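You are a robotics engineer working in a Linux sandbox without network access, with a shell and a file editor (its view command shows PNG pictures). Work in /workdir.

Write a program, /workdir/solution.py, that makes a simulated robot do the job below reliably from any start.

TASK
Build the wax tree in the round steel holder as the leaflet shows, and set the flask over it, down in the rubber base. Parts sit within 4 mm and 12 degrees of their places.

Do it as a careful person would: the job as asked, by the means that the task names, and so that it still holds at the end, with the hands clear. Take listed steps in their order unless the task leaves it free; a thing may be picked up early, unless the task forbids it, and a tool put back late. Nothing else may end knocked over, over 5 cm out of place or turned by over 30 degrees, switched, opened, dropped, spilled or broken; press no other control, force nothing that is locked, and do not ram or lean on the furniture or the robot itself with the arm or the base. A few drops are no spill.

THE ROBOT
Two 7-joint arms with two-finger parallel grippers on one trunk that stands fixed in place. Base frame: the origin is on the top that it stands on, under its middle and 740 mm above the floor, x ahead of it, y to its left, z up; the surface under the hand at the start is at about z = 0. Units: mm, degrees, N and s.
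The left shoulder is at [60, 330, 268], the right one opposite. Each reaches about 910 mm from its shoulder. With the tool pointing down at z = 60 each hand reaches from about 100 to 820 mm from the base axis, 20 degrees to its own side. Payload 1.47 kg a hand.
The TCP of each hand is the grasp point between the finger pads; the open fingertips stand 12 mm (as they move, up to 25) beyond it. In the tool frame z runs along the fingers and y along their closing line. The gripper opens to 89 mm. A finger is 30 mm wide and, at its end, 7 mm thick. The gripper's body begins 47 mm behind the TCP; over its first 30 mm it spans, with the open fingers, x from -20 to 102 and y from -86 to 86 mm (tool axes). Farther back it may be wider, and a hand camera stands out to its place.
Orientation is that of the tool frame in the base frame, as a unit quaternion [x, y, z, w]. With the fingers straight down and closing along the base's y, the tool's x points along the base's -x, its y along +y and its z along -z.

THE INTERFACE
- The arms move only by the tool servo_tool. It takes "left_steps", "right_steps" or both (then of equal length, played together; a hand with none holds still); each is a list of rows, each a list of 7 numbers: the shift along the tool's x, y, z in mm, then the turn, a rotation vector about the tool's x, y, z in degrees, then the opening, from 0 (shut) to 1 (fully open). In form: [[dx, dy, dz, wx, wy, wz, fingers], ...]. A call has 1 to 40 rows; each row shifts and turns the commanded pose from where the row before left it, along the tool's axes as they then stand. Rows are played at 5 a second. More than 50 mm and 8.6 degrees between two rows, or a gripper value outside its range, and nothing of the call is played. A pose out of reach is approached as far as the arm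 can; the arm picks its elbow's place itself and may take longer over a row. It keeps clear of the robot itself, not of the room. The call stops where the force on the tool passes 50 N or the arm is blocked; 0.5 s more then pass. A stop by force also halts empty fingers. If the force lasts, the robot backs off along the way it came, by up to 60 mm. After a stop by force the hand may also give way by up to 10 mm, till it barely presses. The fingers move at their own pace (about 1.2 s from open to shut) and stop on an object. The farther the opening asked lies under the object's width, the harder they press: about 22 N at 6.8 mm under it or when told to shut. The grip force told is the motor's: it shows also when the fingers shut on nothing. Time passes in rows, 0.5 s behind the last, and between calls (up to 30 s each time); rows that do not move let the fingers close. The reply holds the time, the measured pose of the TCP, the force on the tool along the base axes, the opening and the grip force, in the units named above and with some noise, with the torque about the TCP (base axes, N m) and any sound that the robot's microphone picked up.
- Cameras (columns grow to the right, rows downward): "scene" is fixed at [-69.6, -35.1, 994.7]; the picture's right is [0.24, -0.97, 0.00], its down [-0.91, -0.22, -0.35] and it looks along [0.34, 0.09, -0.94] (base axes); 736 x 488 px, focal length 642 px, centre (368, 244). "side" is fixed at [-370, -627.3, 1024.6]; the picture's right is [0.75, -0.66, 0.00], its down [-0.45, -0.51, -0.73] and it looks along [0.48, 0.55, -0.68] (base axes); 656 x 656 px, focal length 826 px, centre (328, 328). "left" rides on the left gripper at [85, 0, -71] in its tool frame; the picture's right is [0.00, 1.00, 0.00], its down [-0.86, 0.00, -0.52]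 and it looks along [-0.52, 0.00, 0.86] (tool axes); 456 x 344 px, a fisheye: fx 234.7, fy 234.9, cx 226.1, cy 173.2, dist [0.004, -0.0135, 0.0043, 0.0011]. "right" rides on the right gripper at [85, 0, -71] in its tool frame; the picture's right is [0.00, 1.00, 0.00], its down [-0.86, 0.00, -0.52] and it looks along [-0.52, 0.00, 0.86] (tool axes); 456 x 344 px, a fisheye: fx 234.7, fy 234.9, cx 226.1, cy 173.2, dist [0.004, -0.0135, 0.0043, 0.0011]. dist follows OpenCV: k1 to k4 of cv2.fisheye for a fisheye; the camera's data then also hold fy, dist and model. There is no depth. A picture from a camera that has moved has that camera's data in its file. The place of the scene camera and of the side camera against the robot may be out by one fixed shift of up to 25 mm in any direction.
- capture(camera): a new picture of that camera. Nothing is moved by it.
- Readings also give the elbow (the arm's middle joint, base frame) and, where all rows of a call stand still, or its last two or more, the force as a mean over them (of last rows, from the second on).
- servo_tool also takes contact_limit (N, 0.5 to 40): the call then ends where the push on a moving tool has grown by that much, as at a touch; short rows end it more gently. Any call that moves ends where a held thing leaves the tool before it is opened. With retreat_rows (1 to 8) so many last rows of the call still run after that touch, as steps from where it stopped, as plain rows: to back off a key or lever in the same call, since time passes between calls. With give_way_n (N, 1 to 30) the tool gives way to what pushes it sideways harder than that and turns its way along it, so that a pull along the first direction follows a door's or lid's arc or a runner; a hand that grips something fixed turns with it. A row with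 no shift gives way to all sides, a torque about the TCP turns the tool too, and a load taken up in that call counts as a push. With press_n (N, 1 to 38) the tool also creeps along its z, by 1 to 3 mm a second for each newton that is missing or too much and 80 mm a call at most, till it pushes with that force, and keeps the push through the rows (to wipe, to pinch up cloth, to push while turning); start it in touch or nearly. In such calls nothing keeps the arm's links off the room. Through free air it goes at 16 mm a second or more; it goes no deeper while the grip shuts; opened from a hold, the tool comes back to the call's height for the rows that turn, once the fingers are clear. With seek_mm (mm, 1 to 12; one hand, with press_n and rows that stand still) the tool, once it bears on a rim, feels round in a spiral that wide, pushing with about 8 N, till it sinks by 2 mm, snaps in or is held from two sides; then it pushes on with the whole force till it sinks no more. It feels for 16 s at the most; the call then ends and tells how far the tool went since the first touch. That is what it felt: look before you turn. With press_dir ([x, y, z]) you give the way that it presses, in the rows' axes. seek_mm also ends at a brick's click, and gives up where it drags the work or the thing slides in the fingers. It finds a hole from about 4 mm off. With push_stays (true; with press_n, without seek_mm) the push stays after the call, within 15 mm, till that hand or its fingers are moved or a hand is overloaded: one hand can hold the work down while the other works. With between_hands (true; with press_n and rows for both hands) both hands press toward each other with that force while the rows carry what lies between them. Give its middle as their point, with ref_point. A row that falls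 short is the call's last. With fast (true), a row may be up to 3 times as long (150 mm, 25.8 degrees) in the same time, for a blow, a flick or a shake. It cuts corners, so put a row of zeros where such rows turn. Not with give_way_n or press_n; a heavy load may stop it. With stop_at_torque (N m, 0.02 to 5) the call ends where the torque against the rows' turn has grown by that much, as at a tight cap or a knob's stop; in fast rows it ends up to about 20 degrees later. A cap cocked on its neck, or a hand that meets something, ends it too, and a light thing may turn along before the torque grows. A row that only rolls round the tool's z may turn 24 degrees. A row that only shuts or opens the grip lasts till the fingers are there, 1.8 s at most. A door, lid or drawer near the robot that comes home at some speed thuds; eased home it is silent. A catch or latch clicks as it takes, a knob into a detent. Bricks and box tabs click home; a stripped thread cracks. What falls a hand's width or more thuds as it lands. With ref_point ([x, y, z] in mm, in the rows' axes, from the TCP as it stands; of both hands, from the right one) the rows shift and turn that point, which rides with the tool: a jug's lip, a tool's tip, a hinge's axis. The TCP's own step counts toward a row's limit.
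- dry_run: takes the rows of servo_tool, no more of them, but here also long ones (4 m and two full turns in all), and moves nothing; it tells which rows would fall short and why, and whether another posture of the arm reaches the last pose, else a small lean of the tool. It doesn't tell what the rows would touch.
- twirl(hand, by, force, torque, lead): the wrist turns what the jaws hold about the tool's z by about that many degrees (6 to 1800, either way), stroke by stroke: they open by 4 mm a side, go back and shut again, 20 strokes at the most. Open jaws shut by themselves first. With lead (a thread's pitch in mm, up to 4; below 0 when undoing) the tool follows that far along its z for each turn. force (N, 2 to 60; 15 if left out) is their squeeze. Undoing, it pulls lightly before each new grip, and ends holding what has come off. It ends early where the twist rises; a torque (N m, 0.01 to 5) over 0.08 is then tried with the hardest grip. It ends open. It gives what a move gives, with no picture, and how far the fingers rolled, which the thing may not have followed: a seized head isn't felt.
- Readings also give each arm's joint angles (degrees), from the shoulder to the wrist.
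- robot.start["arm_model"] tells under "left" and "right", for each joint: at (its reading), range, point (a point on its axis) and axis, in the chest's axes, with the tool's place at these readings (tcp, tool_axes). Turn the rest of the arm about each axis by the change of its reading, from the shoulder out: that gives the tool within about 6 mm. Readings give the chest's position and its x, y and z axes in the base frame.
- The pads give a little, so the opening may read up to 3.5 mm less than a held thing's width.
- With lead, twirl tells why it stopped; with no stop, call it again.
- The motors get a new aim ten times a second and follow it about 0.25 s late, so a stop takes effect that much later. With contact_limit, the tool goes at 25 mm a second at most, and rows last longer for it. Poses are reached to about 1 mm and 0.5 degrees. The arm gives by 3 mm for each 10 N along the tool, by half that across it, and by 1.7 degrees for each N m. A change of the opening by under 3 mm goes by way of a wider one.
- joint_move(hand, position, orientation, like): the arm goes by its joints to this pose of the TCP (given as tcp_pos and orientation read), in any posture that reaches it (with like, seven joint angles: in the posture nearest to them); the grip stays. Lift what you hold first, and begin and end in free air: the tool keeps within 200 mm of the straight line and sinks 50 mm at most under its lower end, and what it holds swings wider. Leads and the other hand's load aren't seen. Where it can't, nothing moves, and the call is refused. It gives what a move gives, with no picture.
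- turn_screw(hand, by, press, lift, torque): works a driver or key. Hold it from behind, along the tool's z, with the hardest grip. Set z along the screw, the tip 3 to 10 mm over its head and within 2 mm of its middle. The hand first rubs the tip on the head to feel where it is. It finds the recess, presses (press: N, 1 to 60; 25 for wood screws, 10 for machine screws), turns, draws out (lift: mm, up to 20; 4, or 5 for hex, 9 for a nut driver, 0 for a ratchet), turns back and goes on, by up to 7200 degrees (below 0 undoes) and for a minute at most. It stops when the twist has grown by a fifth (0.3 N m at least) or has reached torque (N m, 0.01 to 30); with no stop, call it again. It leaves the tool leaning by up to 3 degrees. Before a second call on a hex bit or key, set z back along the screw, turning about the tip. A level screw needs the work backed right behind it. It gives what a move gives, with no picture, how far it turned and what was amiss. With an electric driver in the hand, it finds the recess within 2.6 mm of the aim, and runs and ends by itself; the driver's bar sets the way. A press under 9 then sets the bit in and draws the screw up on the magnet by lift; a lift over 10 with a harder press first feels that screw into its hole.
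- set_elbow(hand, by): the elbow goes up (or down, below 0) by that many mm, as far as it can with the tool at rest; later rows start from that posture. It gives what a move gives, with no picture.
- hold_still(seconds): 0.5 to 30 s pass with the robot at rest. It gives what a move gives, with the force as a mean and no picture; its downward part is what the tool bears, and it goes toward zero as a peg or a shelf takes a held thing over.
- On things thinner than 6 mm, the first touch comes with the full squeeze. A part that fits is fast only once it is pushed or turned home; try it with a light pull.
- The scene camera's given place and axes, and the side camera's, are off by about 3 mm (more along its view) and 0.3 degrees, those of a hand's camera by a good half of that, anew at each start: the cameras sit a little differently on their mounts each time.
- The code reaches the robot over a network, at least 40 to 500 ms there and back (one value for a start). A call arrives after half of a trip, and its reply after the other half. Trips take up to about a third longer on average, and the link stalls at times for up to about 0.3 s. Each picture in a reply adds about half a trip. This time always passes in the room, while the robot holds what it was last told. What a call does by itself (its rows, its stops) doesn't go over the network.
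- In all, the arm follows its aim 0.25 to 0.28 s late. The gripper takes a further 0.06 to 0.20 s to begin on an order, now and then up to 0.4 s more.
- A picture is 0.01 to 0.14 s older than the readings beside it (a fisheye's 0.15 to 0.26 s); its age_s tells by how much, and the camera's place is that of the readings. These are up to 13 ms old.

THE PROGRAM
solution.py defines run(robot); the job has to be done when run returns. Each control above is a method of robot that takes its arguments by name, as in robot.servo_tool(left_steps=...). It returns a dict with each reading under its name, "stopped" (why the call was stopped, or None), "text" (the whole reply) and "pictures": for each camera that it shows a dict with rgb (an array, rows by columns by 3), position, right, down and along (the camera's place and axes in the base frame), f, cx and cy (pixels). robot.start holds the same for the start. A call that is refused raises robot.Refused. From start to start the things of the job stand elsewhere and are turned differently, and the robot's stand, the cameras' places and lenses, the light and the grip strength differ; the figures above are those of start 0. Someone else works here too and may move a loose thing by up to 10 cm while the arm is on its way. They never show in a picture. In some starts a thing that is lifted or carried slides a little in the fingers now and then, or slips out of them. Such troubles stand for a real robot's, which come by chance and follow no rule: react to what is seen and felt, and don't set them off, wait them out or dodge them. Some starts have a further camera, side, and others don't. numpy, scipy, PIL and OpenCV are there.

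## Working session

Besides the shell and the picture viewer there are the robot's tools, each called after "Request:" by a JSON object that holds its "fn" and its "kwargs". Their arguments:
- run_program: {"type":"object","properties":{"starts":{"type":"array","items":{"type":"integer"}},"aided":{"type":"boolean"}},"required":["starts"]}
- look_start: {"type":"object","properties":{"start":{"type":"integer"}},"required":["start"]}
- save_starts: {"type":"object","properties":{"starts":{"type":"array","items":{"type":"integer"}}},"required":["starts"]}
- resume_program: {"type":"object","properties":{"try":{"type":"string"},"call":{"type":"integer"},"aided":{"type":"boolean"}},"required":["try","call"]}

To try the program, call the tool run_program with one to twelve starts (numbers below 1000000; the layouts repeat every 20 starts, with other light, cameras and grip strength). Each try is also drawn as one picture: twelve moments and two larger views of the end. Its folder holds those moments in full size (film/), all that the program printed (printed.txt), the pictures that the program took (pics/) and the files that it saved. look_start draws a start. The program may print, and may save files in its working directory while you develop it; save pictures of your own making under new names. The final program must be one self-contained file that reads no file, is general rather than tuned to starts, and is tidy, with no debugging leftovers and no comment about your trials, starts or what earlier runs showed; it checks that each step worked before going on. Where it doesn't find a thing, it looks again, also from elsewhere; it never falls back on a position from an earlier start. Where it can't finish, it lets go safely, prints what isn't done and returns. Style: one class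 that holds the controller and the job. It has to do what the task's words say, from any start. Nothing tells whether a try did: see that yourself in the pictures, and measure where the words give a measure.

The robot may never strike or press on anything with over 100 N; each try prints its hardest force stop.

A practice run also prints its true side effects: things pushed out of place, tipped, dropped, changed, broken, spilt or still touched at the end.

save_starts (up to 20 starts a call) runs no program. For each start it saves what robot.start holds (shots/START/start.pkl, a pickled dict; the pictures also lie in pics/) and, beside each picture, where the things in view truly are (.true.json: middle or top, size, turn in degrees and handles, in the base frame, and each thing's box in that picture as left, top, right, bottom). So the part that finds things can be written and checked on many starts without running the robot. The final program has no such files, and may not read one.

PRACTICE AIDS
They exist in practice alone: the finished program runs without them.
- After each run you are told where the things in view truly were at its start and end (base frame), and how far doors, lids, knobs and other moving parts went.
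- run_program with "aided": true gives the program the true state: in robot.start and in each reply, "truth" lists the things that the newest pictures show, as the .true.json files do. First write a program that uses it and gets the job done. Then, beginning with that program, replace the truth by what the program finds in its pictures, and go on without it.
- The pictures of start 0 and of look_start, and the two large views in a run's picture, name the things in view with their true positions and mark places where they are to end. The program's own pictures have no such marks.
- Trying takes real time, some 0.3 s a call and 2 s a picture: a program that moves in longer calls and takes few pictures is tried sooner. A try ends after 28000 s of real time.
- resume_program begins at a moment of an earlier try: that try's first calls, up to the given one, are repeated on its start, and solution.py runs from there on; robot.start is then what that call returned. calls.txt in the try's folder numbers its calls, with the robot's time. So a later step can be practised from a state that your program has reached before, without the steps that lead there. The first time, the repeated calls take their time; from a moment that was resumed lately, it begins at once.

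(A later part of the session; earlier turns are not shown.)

Request:
{"fn": "run_program", "kwargs": {"starts": [700,701,703,705,707,709,710,712,713,716,718,719], "aided": false}}

```text
start 700: the program ran to its end; ended at 5038 s after 2688 calls; force stops 0; side effects: none; picture: runs/042_start700/film.png
truly, at the start (base frame, mm): rubber sprue base middle [404.0, -260.0, 10.0], turned -164.0 degrees; short wax trunk middle [214.0, -45.0, 14.0], turned -148.0 degrees; wax runner middle [462.0, -31.0, 9.0], turned 81.0 degrees; green signet pattern middle [168.0, 325.0, 4.0], turned 110.0 degrees; green signet pattern middle [354.0, 339.0, 4.0], turned -20.0 degrees; green signet pattern middle [322.0, 253.0, 4.0], turned 27.0 degrees; green signet pattern middle [377.0, -53.0, 8.0], turned 16.0 degrees; green signet pattern middle [302.0, 71.0, 4.0], turned -19.0 degrees; long wax trunk middle [255.0, -149.0, 23.0], turned -2.0 degrees; wax runner middle [273.0, -306.0, 9.0], turned 119.0 degrees; blue band pattern middle [231.0, 224.0, 25.0], turned -6.0 degrees; blue band pattern middle [227.0, 185.0, 25.0], turned -6.0 degrees; blue band pattern middle [223.0, 145.0, 25.0], turned -6.0 degrees; blue band pattern middle [218.0, 105.0, 25.0], turned -6.0 degrees; blue band pattern middle [214.0, 65.0, 25.0], turned -6.0 degrees; purple heart pattern middle [320.0, -87.0, 22.0], turned 112.0 degrees
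truly, at the end (base frame, mm): rubber sprue base middle [337.0, -70.0, 14.0], turned -165.0 degrees; short wax trunk middle [337.0, -70.0, 26.0], turned -144.0 degrees; wax runner middle [337.0, -67.0, 41.0], turned -162.0 degrees; green signet pattern middle [361.0, -87.0, 55.0], turned -38.0 degrees; green signet pattern middle [354.0, 339.0, 4.0], turned -20.0 degrees; green signet pattern middle [338.0, 288.0, 4.0], turned -3.0 degrees; green signet pattern middle [308.0, -68.0, 55.0], turned 179.0 degrees; green signet pattern middle [362.0, -54.0, 55.0], turned 34.0 degrees; long wax trunk middle [255.0, -149.0, 23.0], turned -2.0 degrees; wax runner middle [273.0, -306.0, 9.0], turned 119.0 degrees; blue band pattern middle [231.0, 224.0, 25.0], turned -6.0 degrees; blue band pattern middle [226.0, 184.0, 25.0], turned -6.0 degrees; blue band pattern middle [222.0, 144.0, 25.0], turned -6.0 degrees; blue band pattern middle [218.0, 104.0, 25.0], turned -6.0 degrees; blue band pattern middle [213.0, 65.0, 25.0], turned -6.0 degrees; purple heart pattern middle [190.0, -121.0, 18.0], turned 0.0 degrees
Stopped: there is no way to grip the signet. Not done: signet 4, signet 5, long trunk, upper runner, band 1, band 2, band 3, band 4, band 5, heart, flask

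start 701: the program ran to its end; ended at 1353 s after 1073 calls; force stops 0; side effects: none; picture: runs/042_start701/film.png
truly, at the start (base frame, mm): rubber sprue base middle [326.0, -284.0, 10.0], turned -69.0 degrees; short wax trunk middle [239.0, 10.0, 14.0], turned -5.0 degrees; wax runner middle [144.0, -160.0, 9.0], turned -134.0 degrees; green signet pattern middle [368.0, 243.0, 4.0], turned 104.0 degrees; green signet pattern middle [473.0, 197.0, 4.0], turned -148.0 degrees; green signet pattern middle [157.0, 126.0, 4.0], turned 162.0 degrees; green signet pattern middle [447.0, 74.0, 4.0], turned 40.0 degrees; green signet pattern middle [398.0, -142.0, 4.0], turned -26.0 degrees; long wax trunk middle [356.0, -78.0, 27.0], turned -89.0 degrees; wax runner middle [156.0, -23.0, 9.0], turned -105.0 degrees; blue band pattern middle [290.0, 218.0, 25.0], turned -8.0 degrees; blue band pattern middle [284.0, 179.0, 25.0], turned -8.0 degrees; blue band pattern middle [278.0, 139.0, 25.0], turned -8.0 degrees; blue band pattern middle [272.0, 100.0, 25.0], turned -8.0 degrees; blue band pattern middle [266.0, 60.0, 25.0], turned -8.0 degrees; purple heart pattern middle [461.0, -136.0, 18.0], turned 121.0 degrees
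truly, at the end (base frame, mm): rubber sprue base middle [337.0, -70.0, 14.0], turned -66.0 degrees; short wax trunk middle [338.0, -70.0, 26.0], turned -4.0 degrees; wax runner middle [337.0, -68.0, 89.0], turned -161.0 degrees; green signet pattern middle [361.0, -85.0, 55.0], turned 145.0 degrees; green signet pattern middle [328.0, -44.0, 55.0], turned 109.0 degrees; green signet pattern middle [327.0, -97.0, 55.0], turned -108.0 degrees; green signet pattern middle [308.0, -72.0, 55.0], turned 179.0 degrees; green signet pattern middle [360.0, -51.0, 55.0], turned -143.0 degrees; long wax trunk middle [338.0, -70.0, 65.0], turned -93.0 degrees; wax runner middle [340.0, -72.0, 41.0], turned 54.0 degrees; blue band pattern middle [330.0, -96.0, 102.0], turned 72.0 degrees; blue band pattern middle [329.0, -43.0, 102.0], turned -72.0 degrees; blue band pattern middle [362.0, -87.0, 102.0], turned 144.0 degrees; blue band pattern middle [309.0, -71.0, 102.0], turned -179.0 degrees; blue band pattern middle [361.0, -53.0, 102.0], turned 37.0 degrees; purple heart pattern middle [338.0, -70.0, 108.0], turned 91.0 degrees

start 703: the program ran to its end; ended at 1888 s after 1136 calls; force stops 0; side effects: none; picture: runs/042_start703/film.png
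truly, at the start (base frame, mm): rubber sprue base middle [397.0, -285.0, 10.0], turned -28.0 degrees; short wax trunk middle [126.0, 141.0, 14.0], turned -7.0 degrees; wax runner middle [235.0, -338.0, 9.0], turned -148.0 degrees; green signet pattern middle [139.0, 256.0, 4.0], turned -23.0 degrees; green signet pattern middle [375.0, 281.0, 4.0], turned 124.0 degrees; green signet pattern middle [200.0, 173.0, 4.0], turned -26.0 degrees; green signet pattern middle [241.0, -246.0, 4.0], turned 140.0 degrees; green signet pattern middle [179.0, -52.0, 4.0], turned 11.0 degrees; long wax trunk middle [216.0, 40.0, 23.0], turned 145.0 degrees; wax runner middle [461.0, -147.0, 9.0], turned 99.0 degrees; blue band pattern middle [302.0, 215.0, 25.0], turned 3.0 degrees; blue band pattern middle [304.0, 175.0, 25.0], turned 3.0 degrees; blue band pattern middle [305.0, 135.0, 25.0], turned 3.0 degrees; blue band pattern middle [307.0, 95.0, 25.0], turned 3.0 degrees; blue band pattern middle [309.0, 55.0, 25.0], turned 3.0 degrees; purple heart pattern middle [442.0, -30.0, 18.0], turned -155.0 degrees
truly, at the end (base frame, mm): rubber sprue base middle [338.0, -70.0, 14.0], turned -28.0 degrees; short wax trunk middle [338.0, -71.0, 26.0], turned 21.0 degrees; wax runner middle [337.0, -69.0, 89.0], turned -161.0 degrees; green signet pattern middle [328.0, -100.0, 55.0], turned -105.0 degrees; green signet pattern middle [330.0, -45.0, 55.0], turned 109.0 degrees; green signet pattern middle [359.0, -89.0, 55.0], turned -37.0 degrees; green signet pattern middle [360.0, -53.0, 55.0], turned -141.0 degrees; long wax trunk middle [338.0, -71.0, 65.0], turned 172.0 degrees; wax runner middle [340.0, -69.0, 41.0], turned 125.0 degrees; blue band pattern middle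 [330.0, -99.0, 102.0], turned -108.0 degrees; blue band pattern middle [328.0, -44.0, 102.0], turned -72.0 degrees; blue band pattern middle [362.0, -88.0, 102.0], turned 144.0 degrees; blue band pattern middle [311.0, -72.0, 102.0], turned -179.0 degrees; blue band pattern middle [363.0, -54.0, 102.0], turned -144.0 degrees; purple heart pattern middle [338.0, -71.0, 108.0], turned -90.0 degrees; perforated steel flask middle [338.0, -70.0, 74.0], turned -14.0 degrees

start 705: the program ran to its end; ended at 1477 s after 1162 calls; force stops 0; side effects: none; picture: runs/042_start705/film.png
truly, at the start (base frame, mm): rubber sprue base middle [313.0, -269.0, 10.0], turned 144.0 degrees; short wax trunk middle [6.0, 199.0, 14.0], turned 180.0 degrees; wax runner middle [87.0, -91.0, 9.0], turned -90.0 degrees; green signet pattern middle [328.0, 239.0, 4.0], turned -34.0 degrees; green signet pattern middle [73.0, 14.0, 4.0], turned 174.0 degrees; green signet pattern middle [394.0, -100.0, 4.0], turned -108.0 degrees; green signet pattern middle [236.0, -41.0, 8.0], turned -31.0 degrees; green signet pattern middle [304.0, -59.0, 11.0], turned 89.0 degrees; long wax trunk middle [87.0, -184.0, 23.0], turned -125.0 degrees; wax runner middle [171.0, -192.0, 9.0], turned 41.0 degrees; blue band pattern middle [218.0, 227.0, 25.0], turned -2.0 degrees; blue band pattern middle [217.0, 187.0, 25.0], turned -2.0 degrees; blue band pattern middle [216.0, 147.0, 25.0], turned -2.0 degrees; blue band pattern middle [215.0, 107.0, 25.0], turned -2.0 degrees; blue band pattern middle [214.0, 67.0, 25.0], turned -2.0 degrees; purple heart pattern middle [356.0, -150.0, 18.0], turned 131.0 degrees
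truly, at the end (base frame, mm): rubber sprue base middle [236.0, -70.0, 14.0], turned 145.0 degrees; short wax trunk middle [236.0, -70.0, 26.0], turned -118.0 degrees; wax runner middle [239.0, -68.0, 89.0], turned 125.0 degrees; green signet pattern middle [261.0, -86.0, 55.0], turned -38.0 degrees; green signet pattern middle [229.0, -96.0, 55.0], turned 73.0 degrees; green signet pattern middle [230.0, -41.0, 55.0], turned 108.0 degrees; green signet pattern middle [262.0, -52.0, 55.0], turned 35.0 degrees; green signet pattern middle [209.0, -68.0, 55.0], turned -178.0 degrees; long wax trunk middle [237.0, -70.0, 65.0], turned -123.0 degrees; wax runner middle [236.0, -67.0, 41.0], turned -163.0 degrees; blue band pattern middle [227.0, -97.0, 102.0], turned 72.0 degrees; blue band pattern middle [229.0, -44.0, 102.0], turned 108.0 degrees; blue band pattern middle [260.0, -87.0, 102.0], turned 143.0 degrees; blue band pattern middle [207.0, -68.0, 102.0], turned 179.0 degrees; blue band pattern middle [259.0, -54.0, 102.0], turned -145.0 degrees; purple heart pattern middle [237.0, -70.0, 108.0], turned 90.0 degrees

start 707: the program ran to its end; ended at 1839 s after 1354 calls; force stops 0; side effects: none; picture: runs/042_start707/film.png
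truly, at the start (base frame, mm): rubber sprue base middle [446.0, -255.0, 10.0], turned -86.0 degrees; short wax trunk middle [244.0, -247.0, 14.0], turned 122.0 degrees; wax runner middle [143.0, 70.0, 9.0], turned -87.0 degrees; green signet pattern middle [176.0, 201.0, 4.0], turned -38.0 degrees; green signet pattern middle [477.0, 210.0, 4.0], turned -138.0 degrees; green signet pattern middle [494.0, 88.0, 4.0], turned -139.0 degrees; green signet pattern middle [311.0, -6.0, 8.0], turned 95.0 degrees; green signet pattern middle [426.0, 274.0, 4.0], turned -101.0 degrees; long wax trunk middle [492.0, -24.0, 23.0], turned 175.0 degrees; wax runner middle [128.0, -32.0, 9.0], turned -130.0 degrees; blue band pattern middle [309.0, 252.0, 25.0], turned -6.0 degrees; blue band pattern middle [305.0, 212.0, 25.0], turned -6.0 degrees; blue band pattern middle [301.0, 172.0, 25.0], turned -6.0 degrees; blue band pattern middle [297.0, 132.0, 25.0], turned -6.0 degrees; blue band pattern middle [293.0, 92.0, 25.0], turned -6.0 degrees; purple heart pattern middle [352.0, -6.0, 22.0], turned 28.0 degrees
truly, at the end (base frame, mm): rubber sprue base middle [338.0, -20.0, 14.0], turned -84.0 degrees; short wax trunk middle [338.0, -20.0, 26.0], turned 121.0 degrees; wax runner middle [337.0, -18.0, 89.0], turned -162.0 degrees; green signet pattern middle [327.0, 7.0, 55.0], turned 106.0 degrees; green signet pattern middle [361.0, -35.0, 55.0], turned 146.0 degrees; green signet pattern middle [307.0, -20.0, 55.0], turned -178.0 degrees; green signet pattern middle [360.0, -2.0, 55.0], turned -140.0 degrees; green signet pattern middle [327.0, -49.0, 55.0], turned -107.0 degrees; long wax trunk middle [337.0, -20.0, 65.0], turned -176.0 degrees; wax runner middle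 [337.0, -17.0, 41.0], turned -162.0 degrees; blue band pattern middle [361.0, -37.0, 102.0], turned 143.0 degrees; blue band pattern middle [328.0, -49.0, 102.0], turned -108.0 degrees; blue band pattern middle [309.0, -20.0, 102.0], turned 0.0 degrees; blue band pattern middle [361.0, -3.0, 102.0], turned -144.0 degrees; blue band pattern middle [330.0, 8.0, 102.0], turned -73.0 degrees; purple heart pattern middle [338.0, -20.0, 108.0], turned 90.0 degrees

start 709: the program ran to its end; ended at 1379 s after 1022 calls; force stops 0; side effects: none; picture: runs/042_start709/film.png
truly, at the start (base frame, mm): rubber sprue base middle [419.0, -220.0, 10.0], turned 112.0 degrees; short wax trunk middle [284.0, -132.0, 14.0], turned -29.0 degrees; wax runner middle [160.0, 31.0, 9.0], turned 34.0 degrees; green signet pattern middle [321.0, 23.0, 8.0], turned -52.0 degrees; green signet pattern middle [225.0, -120.0, 4.0], turned 151.0 degrees; green signet pattern middle [450.0, 235.0, 4.0], turned 119.0 degrees; green signet pattern middle [451.0, 186.0, 4.0], turned -3.0 degrees; green signet pattern middle [332.0, 340.0, 4.0], turned -107.0 degrees; long wax trunk middle [501.0, 155.0, 23.0], turned -176.0 degrees; wax runner middle [263.0, -197.0, 9.0], turned 107.0 degrees; blue band pattern middle [316.0, 264.0, 25.0], turned 2.0 degrees; blue band pattern middle [317.0, 224.0, 25.0], turned 2.0 degrees; blue band pattern middle [318.0, 184.0, 25.0], turned 2.0 degrees; blue band pattern middle [320.0, 144.0, 25.0], turned 2.0 degrees; blue band pattern middle [321.0, 104.0, 25.0], turned 2.0 degrees; purple heart pattern middle [457.0, -47.0, 18.0], turned 86.0 degrees
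truly, at the end (base frame, mm): rubber sprue base middle [337.0, -20.0, 14.0], turned 110.0 degrees; short wax trunk middle [337.0, -20.0, 26.0], turned -16.0 degrees; wax runner middle [336.0, -17.0, 41.0], turned -162.0 degrees; green signet pattern middle [306.0, -19.0, 55.0], turned -2.0 degrees; green signet pattern middle [362.0, -3.0, 55.0], turned -142.0 degrees; green signet pattern middle [329.0, 7.0, 55.0], turned 105.0 degrees; green signet pattern middle [359.0, -36.0, 55.0], turned -35.0 degrees; green signet pattern middle [330.0, -48.0, 55.0], turned -110.0 degrees; wax runner middle [339.0, -22.0, 89.0], turned 55.0 degrees; blue band pattern middle [330.0, -49.0, 102.0], turned 72.0 degrees; blue band pattern middle [326.0, 6.0, 102.0], turned -72.0 degrees; blue band pattern middle [360.0, -35.0, 102.0], turned 144.0 degrees; blue band pattern middle [306.0, -21.0, 102.0], turned 2.0 degrees; blue band pattern middle [358.0, -2.0, 102.0], turned -142.0 degrees; purple heart pattern middle [337.0, -21.0, 108.0], turned 90.0 degrees; perforated steel flask middle [336.0, -20.0, 74.0], turned 168.0 degrees

start 710: the program ran to its end; ended at 1946 s after 1277 calls; force stops 0; side effects: none; picture: runs/042_start710/film.png
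truly, at the start (base frame, mm): rubber sprue base middle [366.0, -172.0, 10.0], turned -94.0 degrees; short wax trunk middle [445.0, 311.0, 14.0], turned 4.0 degrees; wax runner middle [150.0, -11.0, 9.0], turned 133.0 degrees; green signet pattern middle [456.0, 206.0, 4.0], turned -15.0 degrees; green signet pattern middle [259.0, 388.0, 4.0], turned -134.0 degrees; green signet pattern middle [425.0, -76.0, 4.0], turned 143.0 degrees; green signet pattern middle [318.0, -5.0, 8.0], turned -134.0 degrees; green signet pattern middle [248.0, 83.0, 4.0], turned -92.0 degrees; long wax trunk middle [180.0, 306.0, 23.0], turned -52.0 degrees; wax runner middle [112.0, -149.0, 9.0], turned 53.0 degrees; blue band pattern middle [314.0, 319.0, 25.0], turned 1.0 degrees; blue band pattern middle [315.0, 279.0, 25.0], turned 1.0 degrees; blue band pattern middle [316.0, 239.0, 25.0], turned 1.0 degrees; blue band pattern middle [317.0, 199.0, 25.0], turned 1.0 degrees; blue band pattern middle [318.0, 159.0, 25.0], turned 1.0 degrees; purple heart pattern middle [157.0, 234.0, 18.0], turned 79.0 degrees
truly, at the end (base frame, mm): rubber sprue base middle [336.0, 30.0, 14.0], turned -77.0 degrees; short wax trunk middle [336.0, 30.0, 26.0], turned -145.0 degrees; wax runner middle [336.0, 28.0, 41.0], turned -18.0 degrees; green signet pattern middle [360.0, 15.0, 55.0], turned -35.0 degrees; green signet pattern middle [326.0, 2.0, 55.0], turned 68.0 degrees; green signet pattern middle [359.0, 49.0, 55.0], turned 35.0 degrees; green signet pattern middle [306.0, 32.0, 55.0], turned -175.0 degrees; green signet pattern middle [328.0, 56.0, 55.0], turned 112.0 degrees; long wax trunk middle [336.0, 30.0, 65.0], turned -80.0 degrees; wax runner middle [334.0, 30.0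, 89.0], turned -90.0 degrees; blue band pattern middle [327.0, 2.0, 102.0], turned 72.0 degrees; blue band pattern middle [330.0, 57.0, 102.0], turned -71.0 degrees; blue band pattern middle [362.0, 12.0, 102.0], turned 144.0 degrees; blue band pattern middle [309.0, 29.0, 102.0], turned 178.0 degrees; blue band pattern middle [359.0, 46.0, 102.0], turned -137.0 degrees; purple heart pattern middle [337.0, 30.0, 108.0], turned -90.0 degrees

start 712: the program ran to its end; ended at 1975 s after 1179 calls; force stops 0; side effects: none; picture: runs/042_start712/film.png
truly, at the start (base frame, mm): rubber sprue base middle [438.0, -201.0, 10.0], turned -84.0 degrees; short wax trunk middle [472.0, 149.0, 14.0], turned 174.0 degrees; wax runner middle [264.0, -112.0, 9.0], turned 174.0 degrees; green signet pattern middle [432.0, 319.0, 4.0], turned 81.0 degrees; green signet pattern middle [371.0, 89.0, 11.0], turned 138.0 degrees; green signet pattern middle [465.0, 193.0, 4.0], turned 73.0 degrees; green signet pattern middle [120.0, 16.0, 4.0], turned 174.0 degrees; green signet pattern middle [416.0, -110.0, 4.0], turned -130.0 degrees; long wax trunk middle [446.0, 7.0, 23.0], turned 140.0 degrees; wax runner middle [135.0, -187.0, 9.0], turned -57.0 degrees; blue band pattern middle [302.0, 254.0, 25.0], turned -37.0 degrees; blue band pattern middle [278.0, 222.0, 25.0], turned -37.0 degrees; blue band pattern middle [254.0, 190.0, 25.0], turned -37.0 degrees; blue band pattern middle [230.0, 158.0, 25.0], turned -37.0 degrees; blue band pattern middle [206.0, 126.0, 25.0], turned -37.0 degrees; purple heart pattern middle [363.0, 321.0, 18.0], turned -107.0 degrees
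truly, at the end (base frame, mm): rubber sprue base middle [337.0, 30.0, 14.0], turned -85.0 degrees; short wax trunk middle [338.0, 30.0, 26.0], turned -165.0 degrees; wax runner middle [337.0, 27.0, 41.0], turned -17.0 degrees; green signet pattern middle [329.0, 56.0, 55.0], turned -71.0 degrees; green signet pattern middle [361.0, 47.0, 55.0], turned 39.0 degrees; green signet pattern middle [362.0, 13.0, 55.0], turned -36.0 degrees; green signet pattern middle [310.0, 31.0, 55.0], turned 1.0 degrees; green signet pattern middle [331.0, 2.0, 55.0], turned -109.0 degrees; long wax trunk middle [338.0, 29.0, 65.0], turned 142.0 degrees; wax runner middle [337.0, 32.0, 89.0], turned -162.0 degrees; blue band pattern middle [330.0, 1.0, 102.0], turned 72.0 degrees; blue band pattern middle [329.0, 57.0, 102.0], turned -71.0 degrees; blue band pattern middle [362.0, 12.0, 102.0], turned 143.0 degrees; blue band pattern middle [309.0, 29.0, 102.0], turned 179.0 degrees; blue band pattern middle [362.0, 48.0, 102.0], turned -144.0 degrees; purple heart pattern middle [338.0, 29.0, 108.0], turned -90.0 degrees

start 713: the program ran to its end; ended at 1858 s after 1121 calls; force stops 0; side effects: none; picture: runs/042_start713/film.png
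truly, at the start (base frame, mm): rubber sprue base middle [367.0, -241.0, 10.0], turned -69.0 degrees; short wax trunk middle [401.0, 207.0, 14.0], turned -92.0 degrees; wax runner middle [118.0, 20.0, 9.0], turned 117.0 degrees; green signet pattern middle [193.0, 53.0, 4.0], turned 142.0 degrees; green signet pattern middle [291.0, 24.0, 8.0], turned 63.0 degrees; green signet pattern middle [226.0, -115.0, 4.0], turned -20.0 degrees; green signet pattern middle [340.0, 30.0, 8.0], turned 40.0 degrees; green signet pattern middle [171.0, -146.0, 4.0], turned -70.0 degrees; long wax trunk middle [78.0, 241.0, 23.0], turned 56.0 degrees; wax runner middle [229.0, -224.0, 9.0], turned 19.0 degrees; blue band pattern middle [246.0, 299.0, 25.0], turned 0.0 degrees; blue band pattern middle [245.0, 259.0, 25.0], turned 0.0 degrees; blue band pattern middle [245.0, 219.0, 25.0], turned 0.0 degrees; blue band pattern middle [245.0, 179.0, 25.0], turned 0.0 degrees; blue band pattern middle [245.0, 139.0, 25.0], turned 0.0 degrees; purple heart pattern middle [442.0, 102.0, 18.0], turned 133.0 degrees
truly, at the end (base frame, mm): rubber sprue base middle [287.0, -21.0, 14.0], turned -70.0 degrees; short wax trunk middle [287.0, -21.0, 26.0], turned -98.0 degrees; wax runner middle [287.0, -23.0, 41.0], turned -18.0 degrees; green signet pattern middle [313.0, -4.0, 55.0], turned 38.0 degrees; green signet pattern middle [259.0, -22.0, 55.0], turned 180.0 degrees; green signet pattern middle [311.0, -38.0, 55.0], turned -35.0 degrees; green signet pattern middle [278.0, 5.0, 55.0], turned 106.0 degrees; green signet pattern middle [280.0, -49.0, 55.0], turned -107.0 degrees; long wax trunk middle [288.0, -21.0, 65.0], turned 42.0 degrees; wax runner middle [287.0, -24.0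, 89.0], turned -18.0 degrees; blue band pattern middle [279.0, -49.0, 102.0], turned 72.0 degrees; blue band pattern middle [279.0, 7.0, 102.0], turned -74.0 degrees; blue band pattern middle [311.0, -38.0, 102.0], turned 143.0 degrees; blue band pattern middle [259.0, -23.0, 102.0], turned -179.0 degrees; blue band pattern middle [312.0, -5.0, 102.0], turned 37.0 degrees; purple heart pattern middle [288.0, -21.0, 108.0], turned 89.0 degrees

start 716: the program ran to its end; ended at 2896 s after 2153 calls; force stops 0; side effects: none; picture: runs/042_start716/film.png
truly, at the start (base frame, mm): rubber sprue base middle [382.0, -248.0, 10.0], turned -75.0 degrees; short wax trunk middle [179.0, -31.0, 14.0], turned -105.0 degrees; wax runner middle [242.0, -243.0, 9.0], turned 142.0 degrees; green signet pattern middle [293.0, 15.0, 6.0], turned -162.0 degrees; green signet pattern middle [296.0, 359.0, 4.0], turned -130.0 degrees; green signet pattern middle [174.0, 276.0, 4.0], turned 158.0 degrees; green signet pattern middle [154.0, 195.0, 4.0], turned -134.0 degrees; green signet pattern middle [478.0, 242.0, 4.0], turned 45.0 degrees; long wax trunk middle [259.0, 291.0, 23.0], turned 118.0 degrees; wax runner middle [103.0, -158.0, 9.0], turned 85.0 degrees; blue band pattern middle [252.0, 215.0, 25.0], turned 0.0 degrees; blue band pattern middle [252.0, 175.0, 25.0], turned 0.0 degrees; blue band pattern middle [252.0, 135.0, 25.0], turned 0.0 degrees; blue band pattern middle [252.0, 95.0, 25.0], turned 0.0 degrees; blue band pattern middle [252.0, 55.0, 25.0], turned 0.0 degrees; purple heart pattern middle [408.0, 84.0, 18.0], turned 71.0 degrees
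truly, at the end (base frame, mm): rubber sprue base middle [287.0, -71.0, 14.0], turned -68.0 degrees; short wax trunk middle [287.0, -71.0, 26.0], turned -109.0 degrees; wax runner middle [284.0, -72.0, 41.0], turned -90.0 degrees; green signet pattern middle [308.0, -89.0, 55.0], turned -34.0 degrees; green signet pattern middle [312.0, -55.0, 55.0], turned 35.0 degrees; green signet pattern middle [277.0, -46.0, 55.0], turned 109.0 degrees; green signet pattern middle [276.0, -100.0, 55.0], turned -110.0 degrees; green signet pattern middle [259.0, -73.0, 55.0], turned 179.0 degrees; long wax trunk middle [287.0, -72.0, 65.0], turned 115.0 degrees; wax runner middle [286.0, -74.0, 89.0], turned -19.0 degrees; blue band pattern middle [278.0, -99.0, 102.0], turned -108.0 degrees; blue band pattern middle [277.0, -46.0, 102.0], turned 108.0 degrees; blue band pattern middle [309.0, -89.0, 102.0], turned 142.0 degrees; blue band pattern middle [259.0, -72.0, 102.0], turned 180.0 degrees; blue band pattern middle [312.0, -54.0, 102.0], turned -145.0 degrees; purple heart pattern middle [287.0, -72.0, 108.0], turned -90.0 degrees

start 718: the program ran to its end; ended at 1497 s after 1140 calls; force stops 0; side effects: none; picture: runs/042_start718/film.png
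truly, at the start (base frame, mm): rubber sprue base middle [438.0, -216.0, 10.0], turned -167.0 degrees; short wax trunk middle [559.0, 229.0, 14.0], turned -166.0 degrees; wax runner middle [307.0, -275.0, 9.0], turned -3.0 degrees; green signet pattern middle [398.0, 4.0, 4.0], turned 99.0 degrees; green signet pattern middle [107.0, 87.0, 13.0], turned -97.0 degrees; green signet pattern middle [462.0, -49.0, 4.0], turned 107.0 degrees; green signet pattern middle [294.0, -46.0, 11.0], turned 30.0 degrees; green signet pattern middle [300.0, 77.0, 4.0], turned -151.0 degrees; long wax trunk middle [250.0, -99.0, 23.0], turned -141.0 degrees; wax runner middle [217.0, -166.0, 9.0], turned 62.0 degrees; blue band pattern middle [193.0, 164.0, 25.0], turned -12.0 degrees; blue band pattern middle [184.0, 124.0, 25.0], turned -12.0 degrees; blue band pattern middle [176.0, 85.0, 25.0], turned -12.0 degrees; blue band pattern middle [167.0, 46.0, 25.0], turned -12.0 degrees; blue band pattern middle [159.0, 7.0, 25.0], turned -12.0 degrees; purple heart pattern middle [282.0, 326.0, 18.0], turned -95.0 degrees
truly, at the end (base frame, mm): rubber sprue base middle [337.0, -71.0, 14.0], turned -164.0 degrees; wax runner middle [340.0, -70.0, 89.0], turned 126.0 degrees; green signet pattern middle [310.0, -72.0, 55.0], turned 177.0 degrees; green signet pattern middle [330.0, -99.0, 55.0], turned -107.0 degrees; green signet pattern middle [330.0, -44.0, 55.0], turned 107.0 degrees; green signet pattern middle [362.0, -55.0, 55.0], turned -144.0 degrees; green signet pattern middle [362.0, -89.0, 55.0], turned 140.0 degrees; long wax trunk middle [337.0, -71.0, 65.0], turned -149.0 degrees; wax runner middle [336.0, -68.0, 41.0], turned -161.0 degrees; blue band pattern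 middle [328.0, -99.0, 102.0], turned 72.0 degrees; blue band pattern middle [328.0, -43.0, 102.0], turned 108.0 degrees; blue band pattern middle [362.0, -87.0, 102.0], turned 144.0 degrees; blue band pattern middle [306.0, -71.0, 102.0], turned 0.0 degrees; blue band pattern middle [361.0, -54.0, 102.0], turned -144.0 degrees; purple heart pattern middle [337.0, -71.0, 108.0], turned -89.0 degrees; perforated steel flask middle [337.0, -70.0, 74.0], turned -106.0 degrees

start 719: the program ran to its end; ended at 1631 s after 1067 calls; force stops 0; side effects: none; picture: runs/042_start719/film.png
truly, at the start (base frame, mm): rubber sprue base middle [261.0, -179.0, 10.0], turned -81.0 degrees; short wax trunk middle [92.0, -101.0, 14.0], turned -112.0 degrees; wax runner middle [377.0, 126.0, 9.0], turned -178.0 degrees; green signet pattern middle [80.0, 72.0, 4.0], turned -146.0 degrees; green signet pattern middle [108.0, 243.0, 4.0], turned -177.0 degrees; green signet pattern middle [309.0, 38.0, 9.0], turned -81.0 degrees; green signet pattern middle [323.0, -75.0, 4.0], turned -81.0 degrees; green signet pattern middle [231.0, 366.0, 4.0], turned -143.0 degrees; long wax trunk middle [250.0, 68.0, 27.0], turned -166.0 degrees; wax runner middle [170.0, -53.0, 9.0], turned 65.0 degrees; blue band pattern middle [225.0, 328.0, 25.0], turned -2.0 degrees; blue band pattern middle [223.0, 288.0, 25.0], turned -2.0 degrees; blue band pattern middle [222.0, 248.0, 25.0], turned -2.0 degrees; blue band pattern middle [220.0, 208.0, 25.0], turned -2.0 degrees; blue band pattern middle [219.0, 168.0, 25.0], turned -2.0 degrees; purple heart pattern middle [381.0, 65.0, 18.0], turned -88.0 degrees
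truly, at the end (base frame, mm): rubber sprue base middle [237.0, 29.0, 14.0], turned -90.0 degrees; short wax trunk middle [237.0, 29.0, 26.0], turned -113.0 degrees; wax runner middle [239.0, 30.0, 89.0], turned 125.0 degrees; green signet pattern middle [260.0, 12.0, 55.0], turned 143.0 degrees; green signet pattern middle [227.0, 0.0, 55.0], turned 73.0 degrees; green signet pattern middle [261.0, 46.0, 55.0], turned 35.0 degrees; green signet pattern middle [208.0, 28.0, 55.0], turned -180.0 degrees; green signet pattern middle [228.0, 57.0, 55.0], turned -72.0 degrees; long wax trunk middle [237.0, 29.0, 65.0], turned -170.0 degrees; wax runner middle [236.0, 32.0, 41.0], turned -162.0 degrees; blue band pattern middle [226.0, 2.0, 102.0], turned 72.0 degrees; blue band pattern middle [227.0, 56.0, 102.0], turned -73.0 degrees; blue band pattern middle [260.0, 11.0, 102.0], turned 144.0 degrees; blue band pattern middle [208.0, 29.0, 102.0], turned -1.0 degrees; blue band pattern middle [259.0, 46.0, 102.0], turned 36.0 degrees; purple heart pattern middle [237.0, 28.0, 108.0], turned -90.0 degrees
```

```bash
cd /workdir; ls runs | tail -15; ls runs/042_start700 | head; cat runs/042_start700/printed.txt | tail -30; ls runs/042_start700/pics | wc -l; cat mont.py
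```

```text
041_start602
041_start608
041_start615
042_start700
042_start701
042_start703
042_start705
042_start707
042_start709
042_start710
042_start712
042_start713
042_start716
042_start718
042_start719
calls.txt
film
film.png
pics
printed.txt
solution.py
Stopped: there is no way to grip the signet. Not done: signet 4, signet 5, long trunk, upper runner, band 1, band 2, band 3, band 4, band 5, heart, flask
726
import sys,glob,cv2,numpy as np,os
run=sys.argv[1];lo,hi=int(sys.argv[2]),int(sys.argv[3]);cols=int(sys.argv[4]) if len(sys.argv)>4 else 4;step=int(sys.argv[5]) if len(sys.argv)>5 else 1
W=int(sys.argv[6]) if len(sys.argv)>6 else 456
fs=sorted([(int(os.path.basename(f).split('_')[0]),f) for f in glob.glob(f'/workdir/runs/{run}/pics/*.png')])
fs=[x for x in fs if lo<=x[0]<=hi][::step]
ims=[]
for n,f in fs:
    im=cv2.imread(f);im=cv2.resize(im,(W,W*344//456));im=(255*(im/255.)**0.75).astype('uint8');cv2.putText(im,os.path.basename(f)[:-4],(3,14),0,0.5,(0,255,255),1);ims.append(im)
while len(ims)%cols: ims.append(ims[0]*0)
cv2.imwrite('/workdir/v/m.png',np.vstack([np.hstack(ims[i:i+cols]) for i in range(0,len(ims),cols)]));print([n for n,_ in fs])
```

```bash
cd /workdir; wc -l src/*; cat t102.py; cat t100.py | head -60
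```

```text
   201 src/1_geometry.py
   158 src/2_shapes.py
   110 src/2b_holds.py
   360 src/3_vision.py
   269 src/4_motion.py
   218 src/5_stock.py
   297 src/6_look.py
   178 src/7_plan.py
   259 src/8_handle.py
   185 src/9_job.py
  2235 total
from t100 import *
import pickle,time
def J(holder,byaw=0):
    j=WaxTreeJob.__new__(WaxTreeJob)
    st=pickle.load(open(sorted(glob.glob('/workdir/runs/037_start404/state*.pkl'))[-1],'rb'));vars(j).update(st)
    j.holder=np.array(holder,float);j.vain_searches=0;j.shaken=False;j.random=np.random.default_rng(0);j.failed=[];j.holes=[];j.awkward=[]
    h=new_thing('holder',pose(p=holder),True);b=new_thing('base',pose(p=j.holder+4*Z),True)
    j.things=[h,b,new_thing('block',pose(p=j.holder+BLOCK_PLACE),True)];j.tree={'holder':h,'rubber base':b};j.lost={};j.furnish(j.holder);return j
def V(run,ns,op=89):
    d=dict(pics(run));out=[]
    for n in ns:
        p=pic(d[n]);c=given_camera(p);out.append(make_view(p,d[n].split('_')[-1][:-4],c,[(c@inv(MOUNT),hand_boxes(op)[:9])]))
    return out
def D(t): return '%s%s y%.0f t%.0f ny%.2f s%.2f%s%s'%(t.kind,middle_of(t).round(1),heading(t.T[:,0]),angle(t.T[:3,2],Z),t.T[2,1],t.score,'L'*t.leans,'V'*bool(t.vague))
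if __name__=='__main__':
  R='040_start510'
  for ns in ((1060,1064,1067),(1071,1077,1084),(1400,1404,1408),(1458,1462,1465),(1512,1515,1519),(1522,1525,1528),(1612,1619,1629),(1721,1731,1738)):
    j=J((336,30,0));j.lost={'band':j.holder,'short trunk':j.holder};v=V(R,ns);t0=time.time()
    fit([j.tree['holder']],v,[[.01]*6],(6,4,3,2),HANDS)
    j.take_stock(v,j.holder,45)
    print(ns,'%.1fs'%(time.time()-t0),[D(t)+' ag%.2f'%agreement(v,t) for t in j.loose() if t.kind!='signet'])
    for t in j.loose('band'):
        m=j.plan(t,j.table_goals(t));print('    plan',m and (m.hand,m.hold.cost,m.hold.width,round(m.cost)))
import sys,glob,json,os,importlib.util
exec(''.join(open(f).read() for f in sorted(glob.glob('/workdir/src/*.py'))))
np.set_printoptions(precision=1,suppress=True,linewidth=200)
def pic(f):
    d=json.load(open(f[:-4]+'.json'));d['rgb']=cv2.imread(f)[...,::-1];return d
def pics(run): return sorted([(int(os.path.basename(f).split('_')[0]),f) for f in glob.glob(f'/workdir/runs/{run}/pics/*.png')])
MOUNT=pose(np.array([[0,1,0],[-0.8552,0,-0.5184],[-0.5184,0,0.8552]]).T,[85,0,-71])
if __name__=='__main__':
  ims=[]
  for run in sorted(os.path.basename(r) for r in glob.glob('/workdir/runs/040_*')):
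    for n,f in pics(run)[-(30 if '513' in run else 7):]:
        v=make_view(pic(f),'left',MOUNT,[(pose(),hand_boxes(4)[:9])])
        for g in HOLDS['flask'][:2]:
            t=new_thing('flask',g.grip)
            fit([t],[v],[[3,1,3,3,6,0.01]],(12,9,6,4,3,2,1.5))
            a=agreement([v],t)
            if a>0.36:
                print(run,n,'agree %.2f'%a,'dfoot',(t.T-g.grip)[:3,3],'dtop',apply(t.T,130*Z)-apply(g.grip,130*Z),'rot',turn_vector(t.T[:3,:3]@g.grip[:3,:3].T))
                im=cv2.imread(f)
                for T,c in((g.grip,(0,0,255)),(t.T,(0,255,255))):
                    P,_=outline(v,SHAPES['flask'],T)
                    for p in project(v,apply(T,P))[::3]: im[int(p[1]+.5),int(p[0]+.5)]=c
                cv2.putText(im,'%s %d'%(run[-3:],n),(3,14),0,0.5,(0,255,255),1);ims.append(im)
  while len(ims)%4: ims.append(ims[0]*0)
  cv2.imwrite('v/m.png',np.vstack([np.hstack(ims[i:i+4]) for i in range(0,len(ims),4)]))
```

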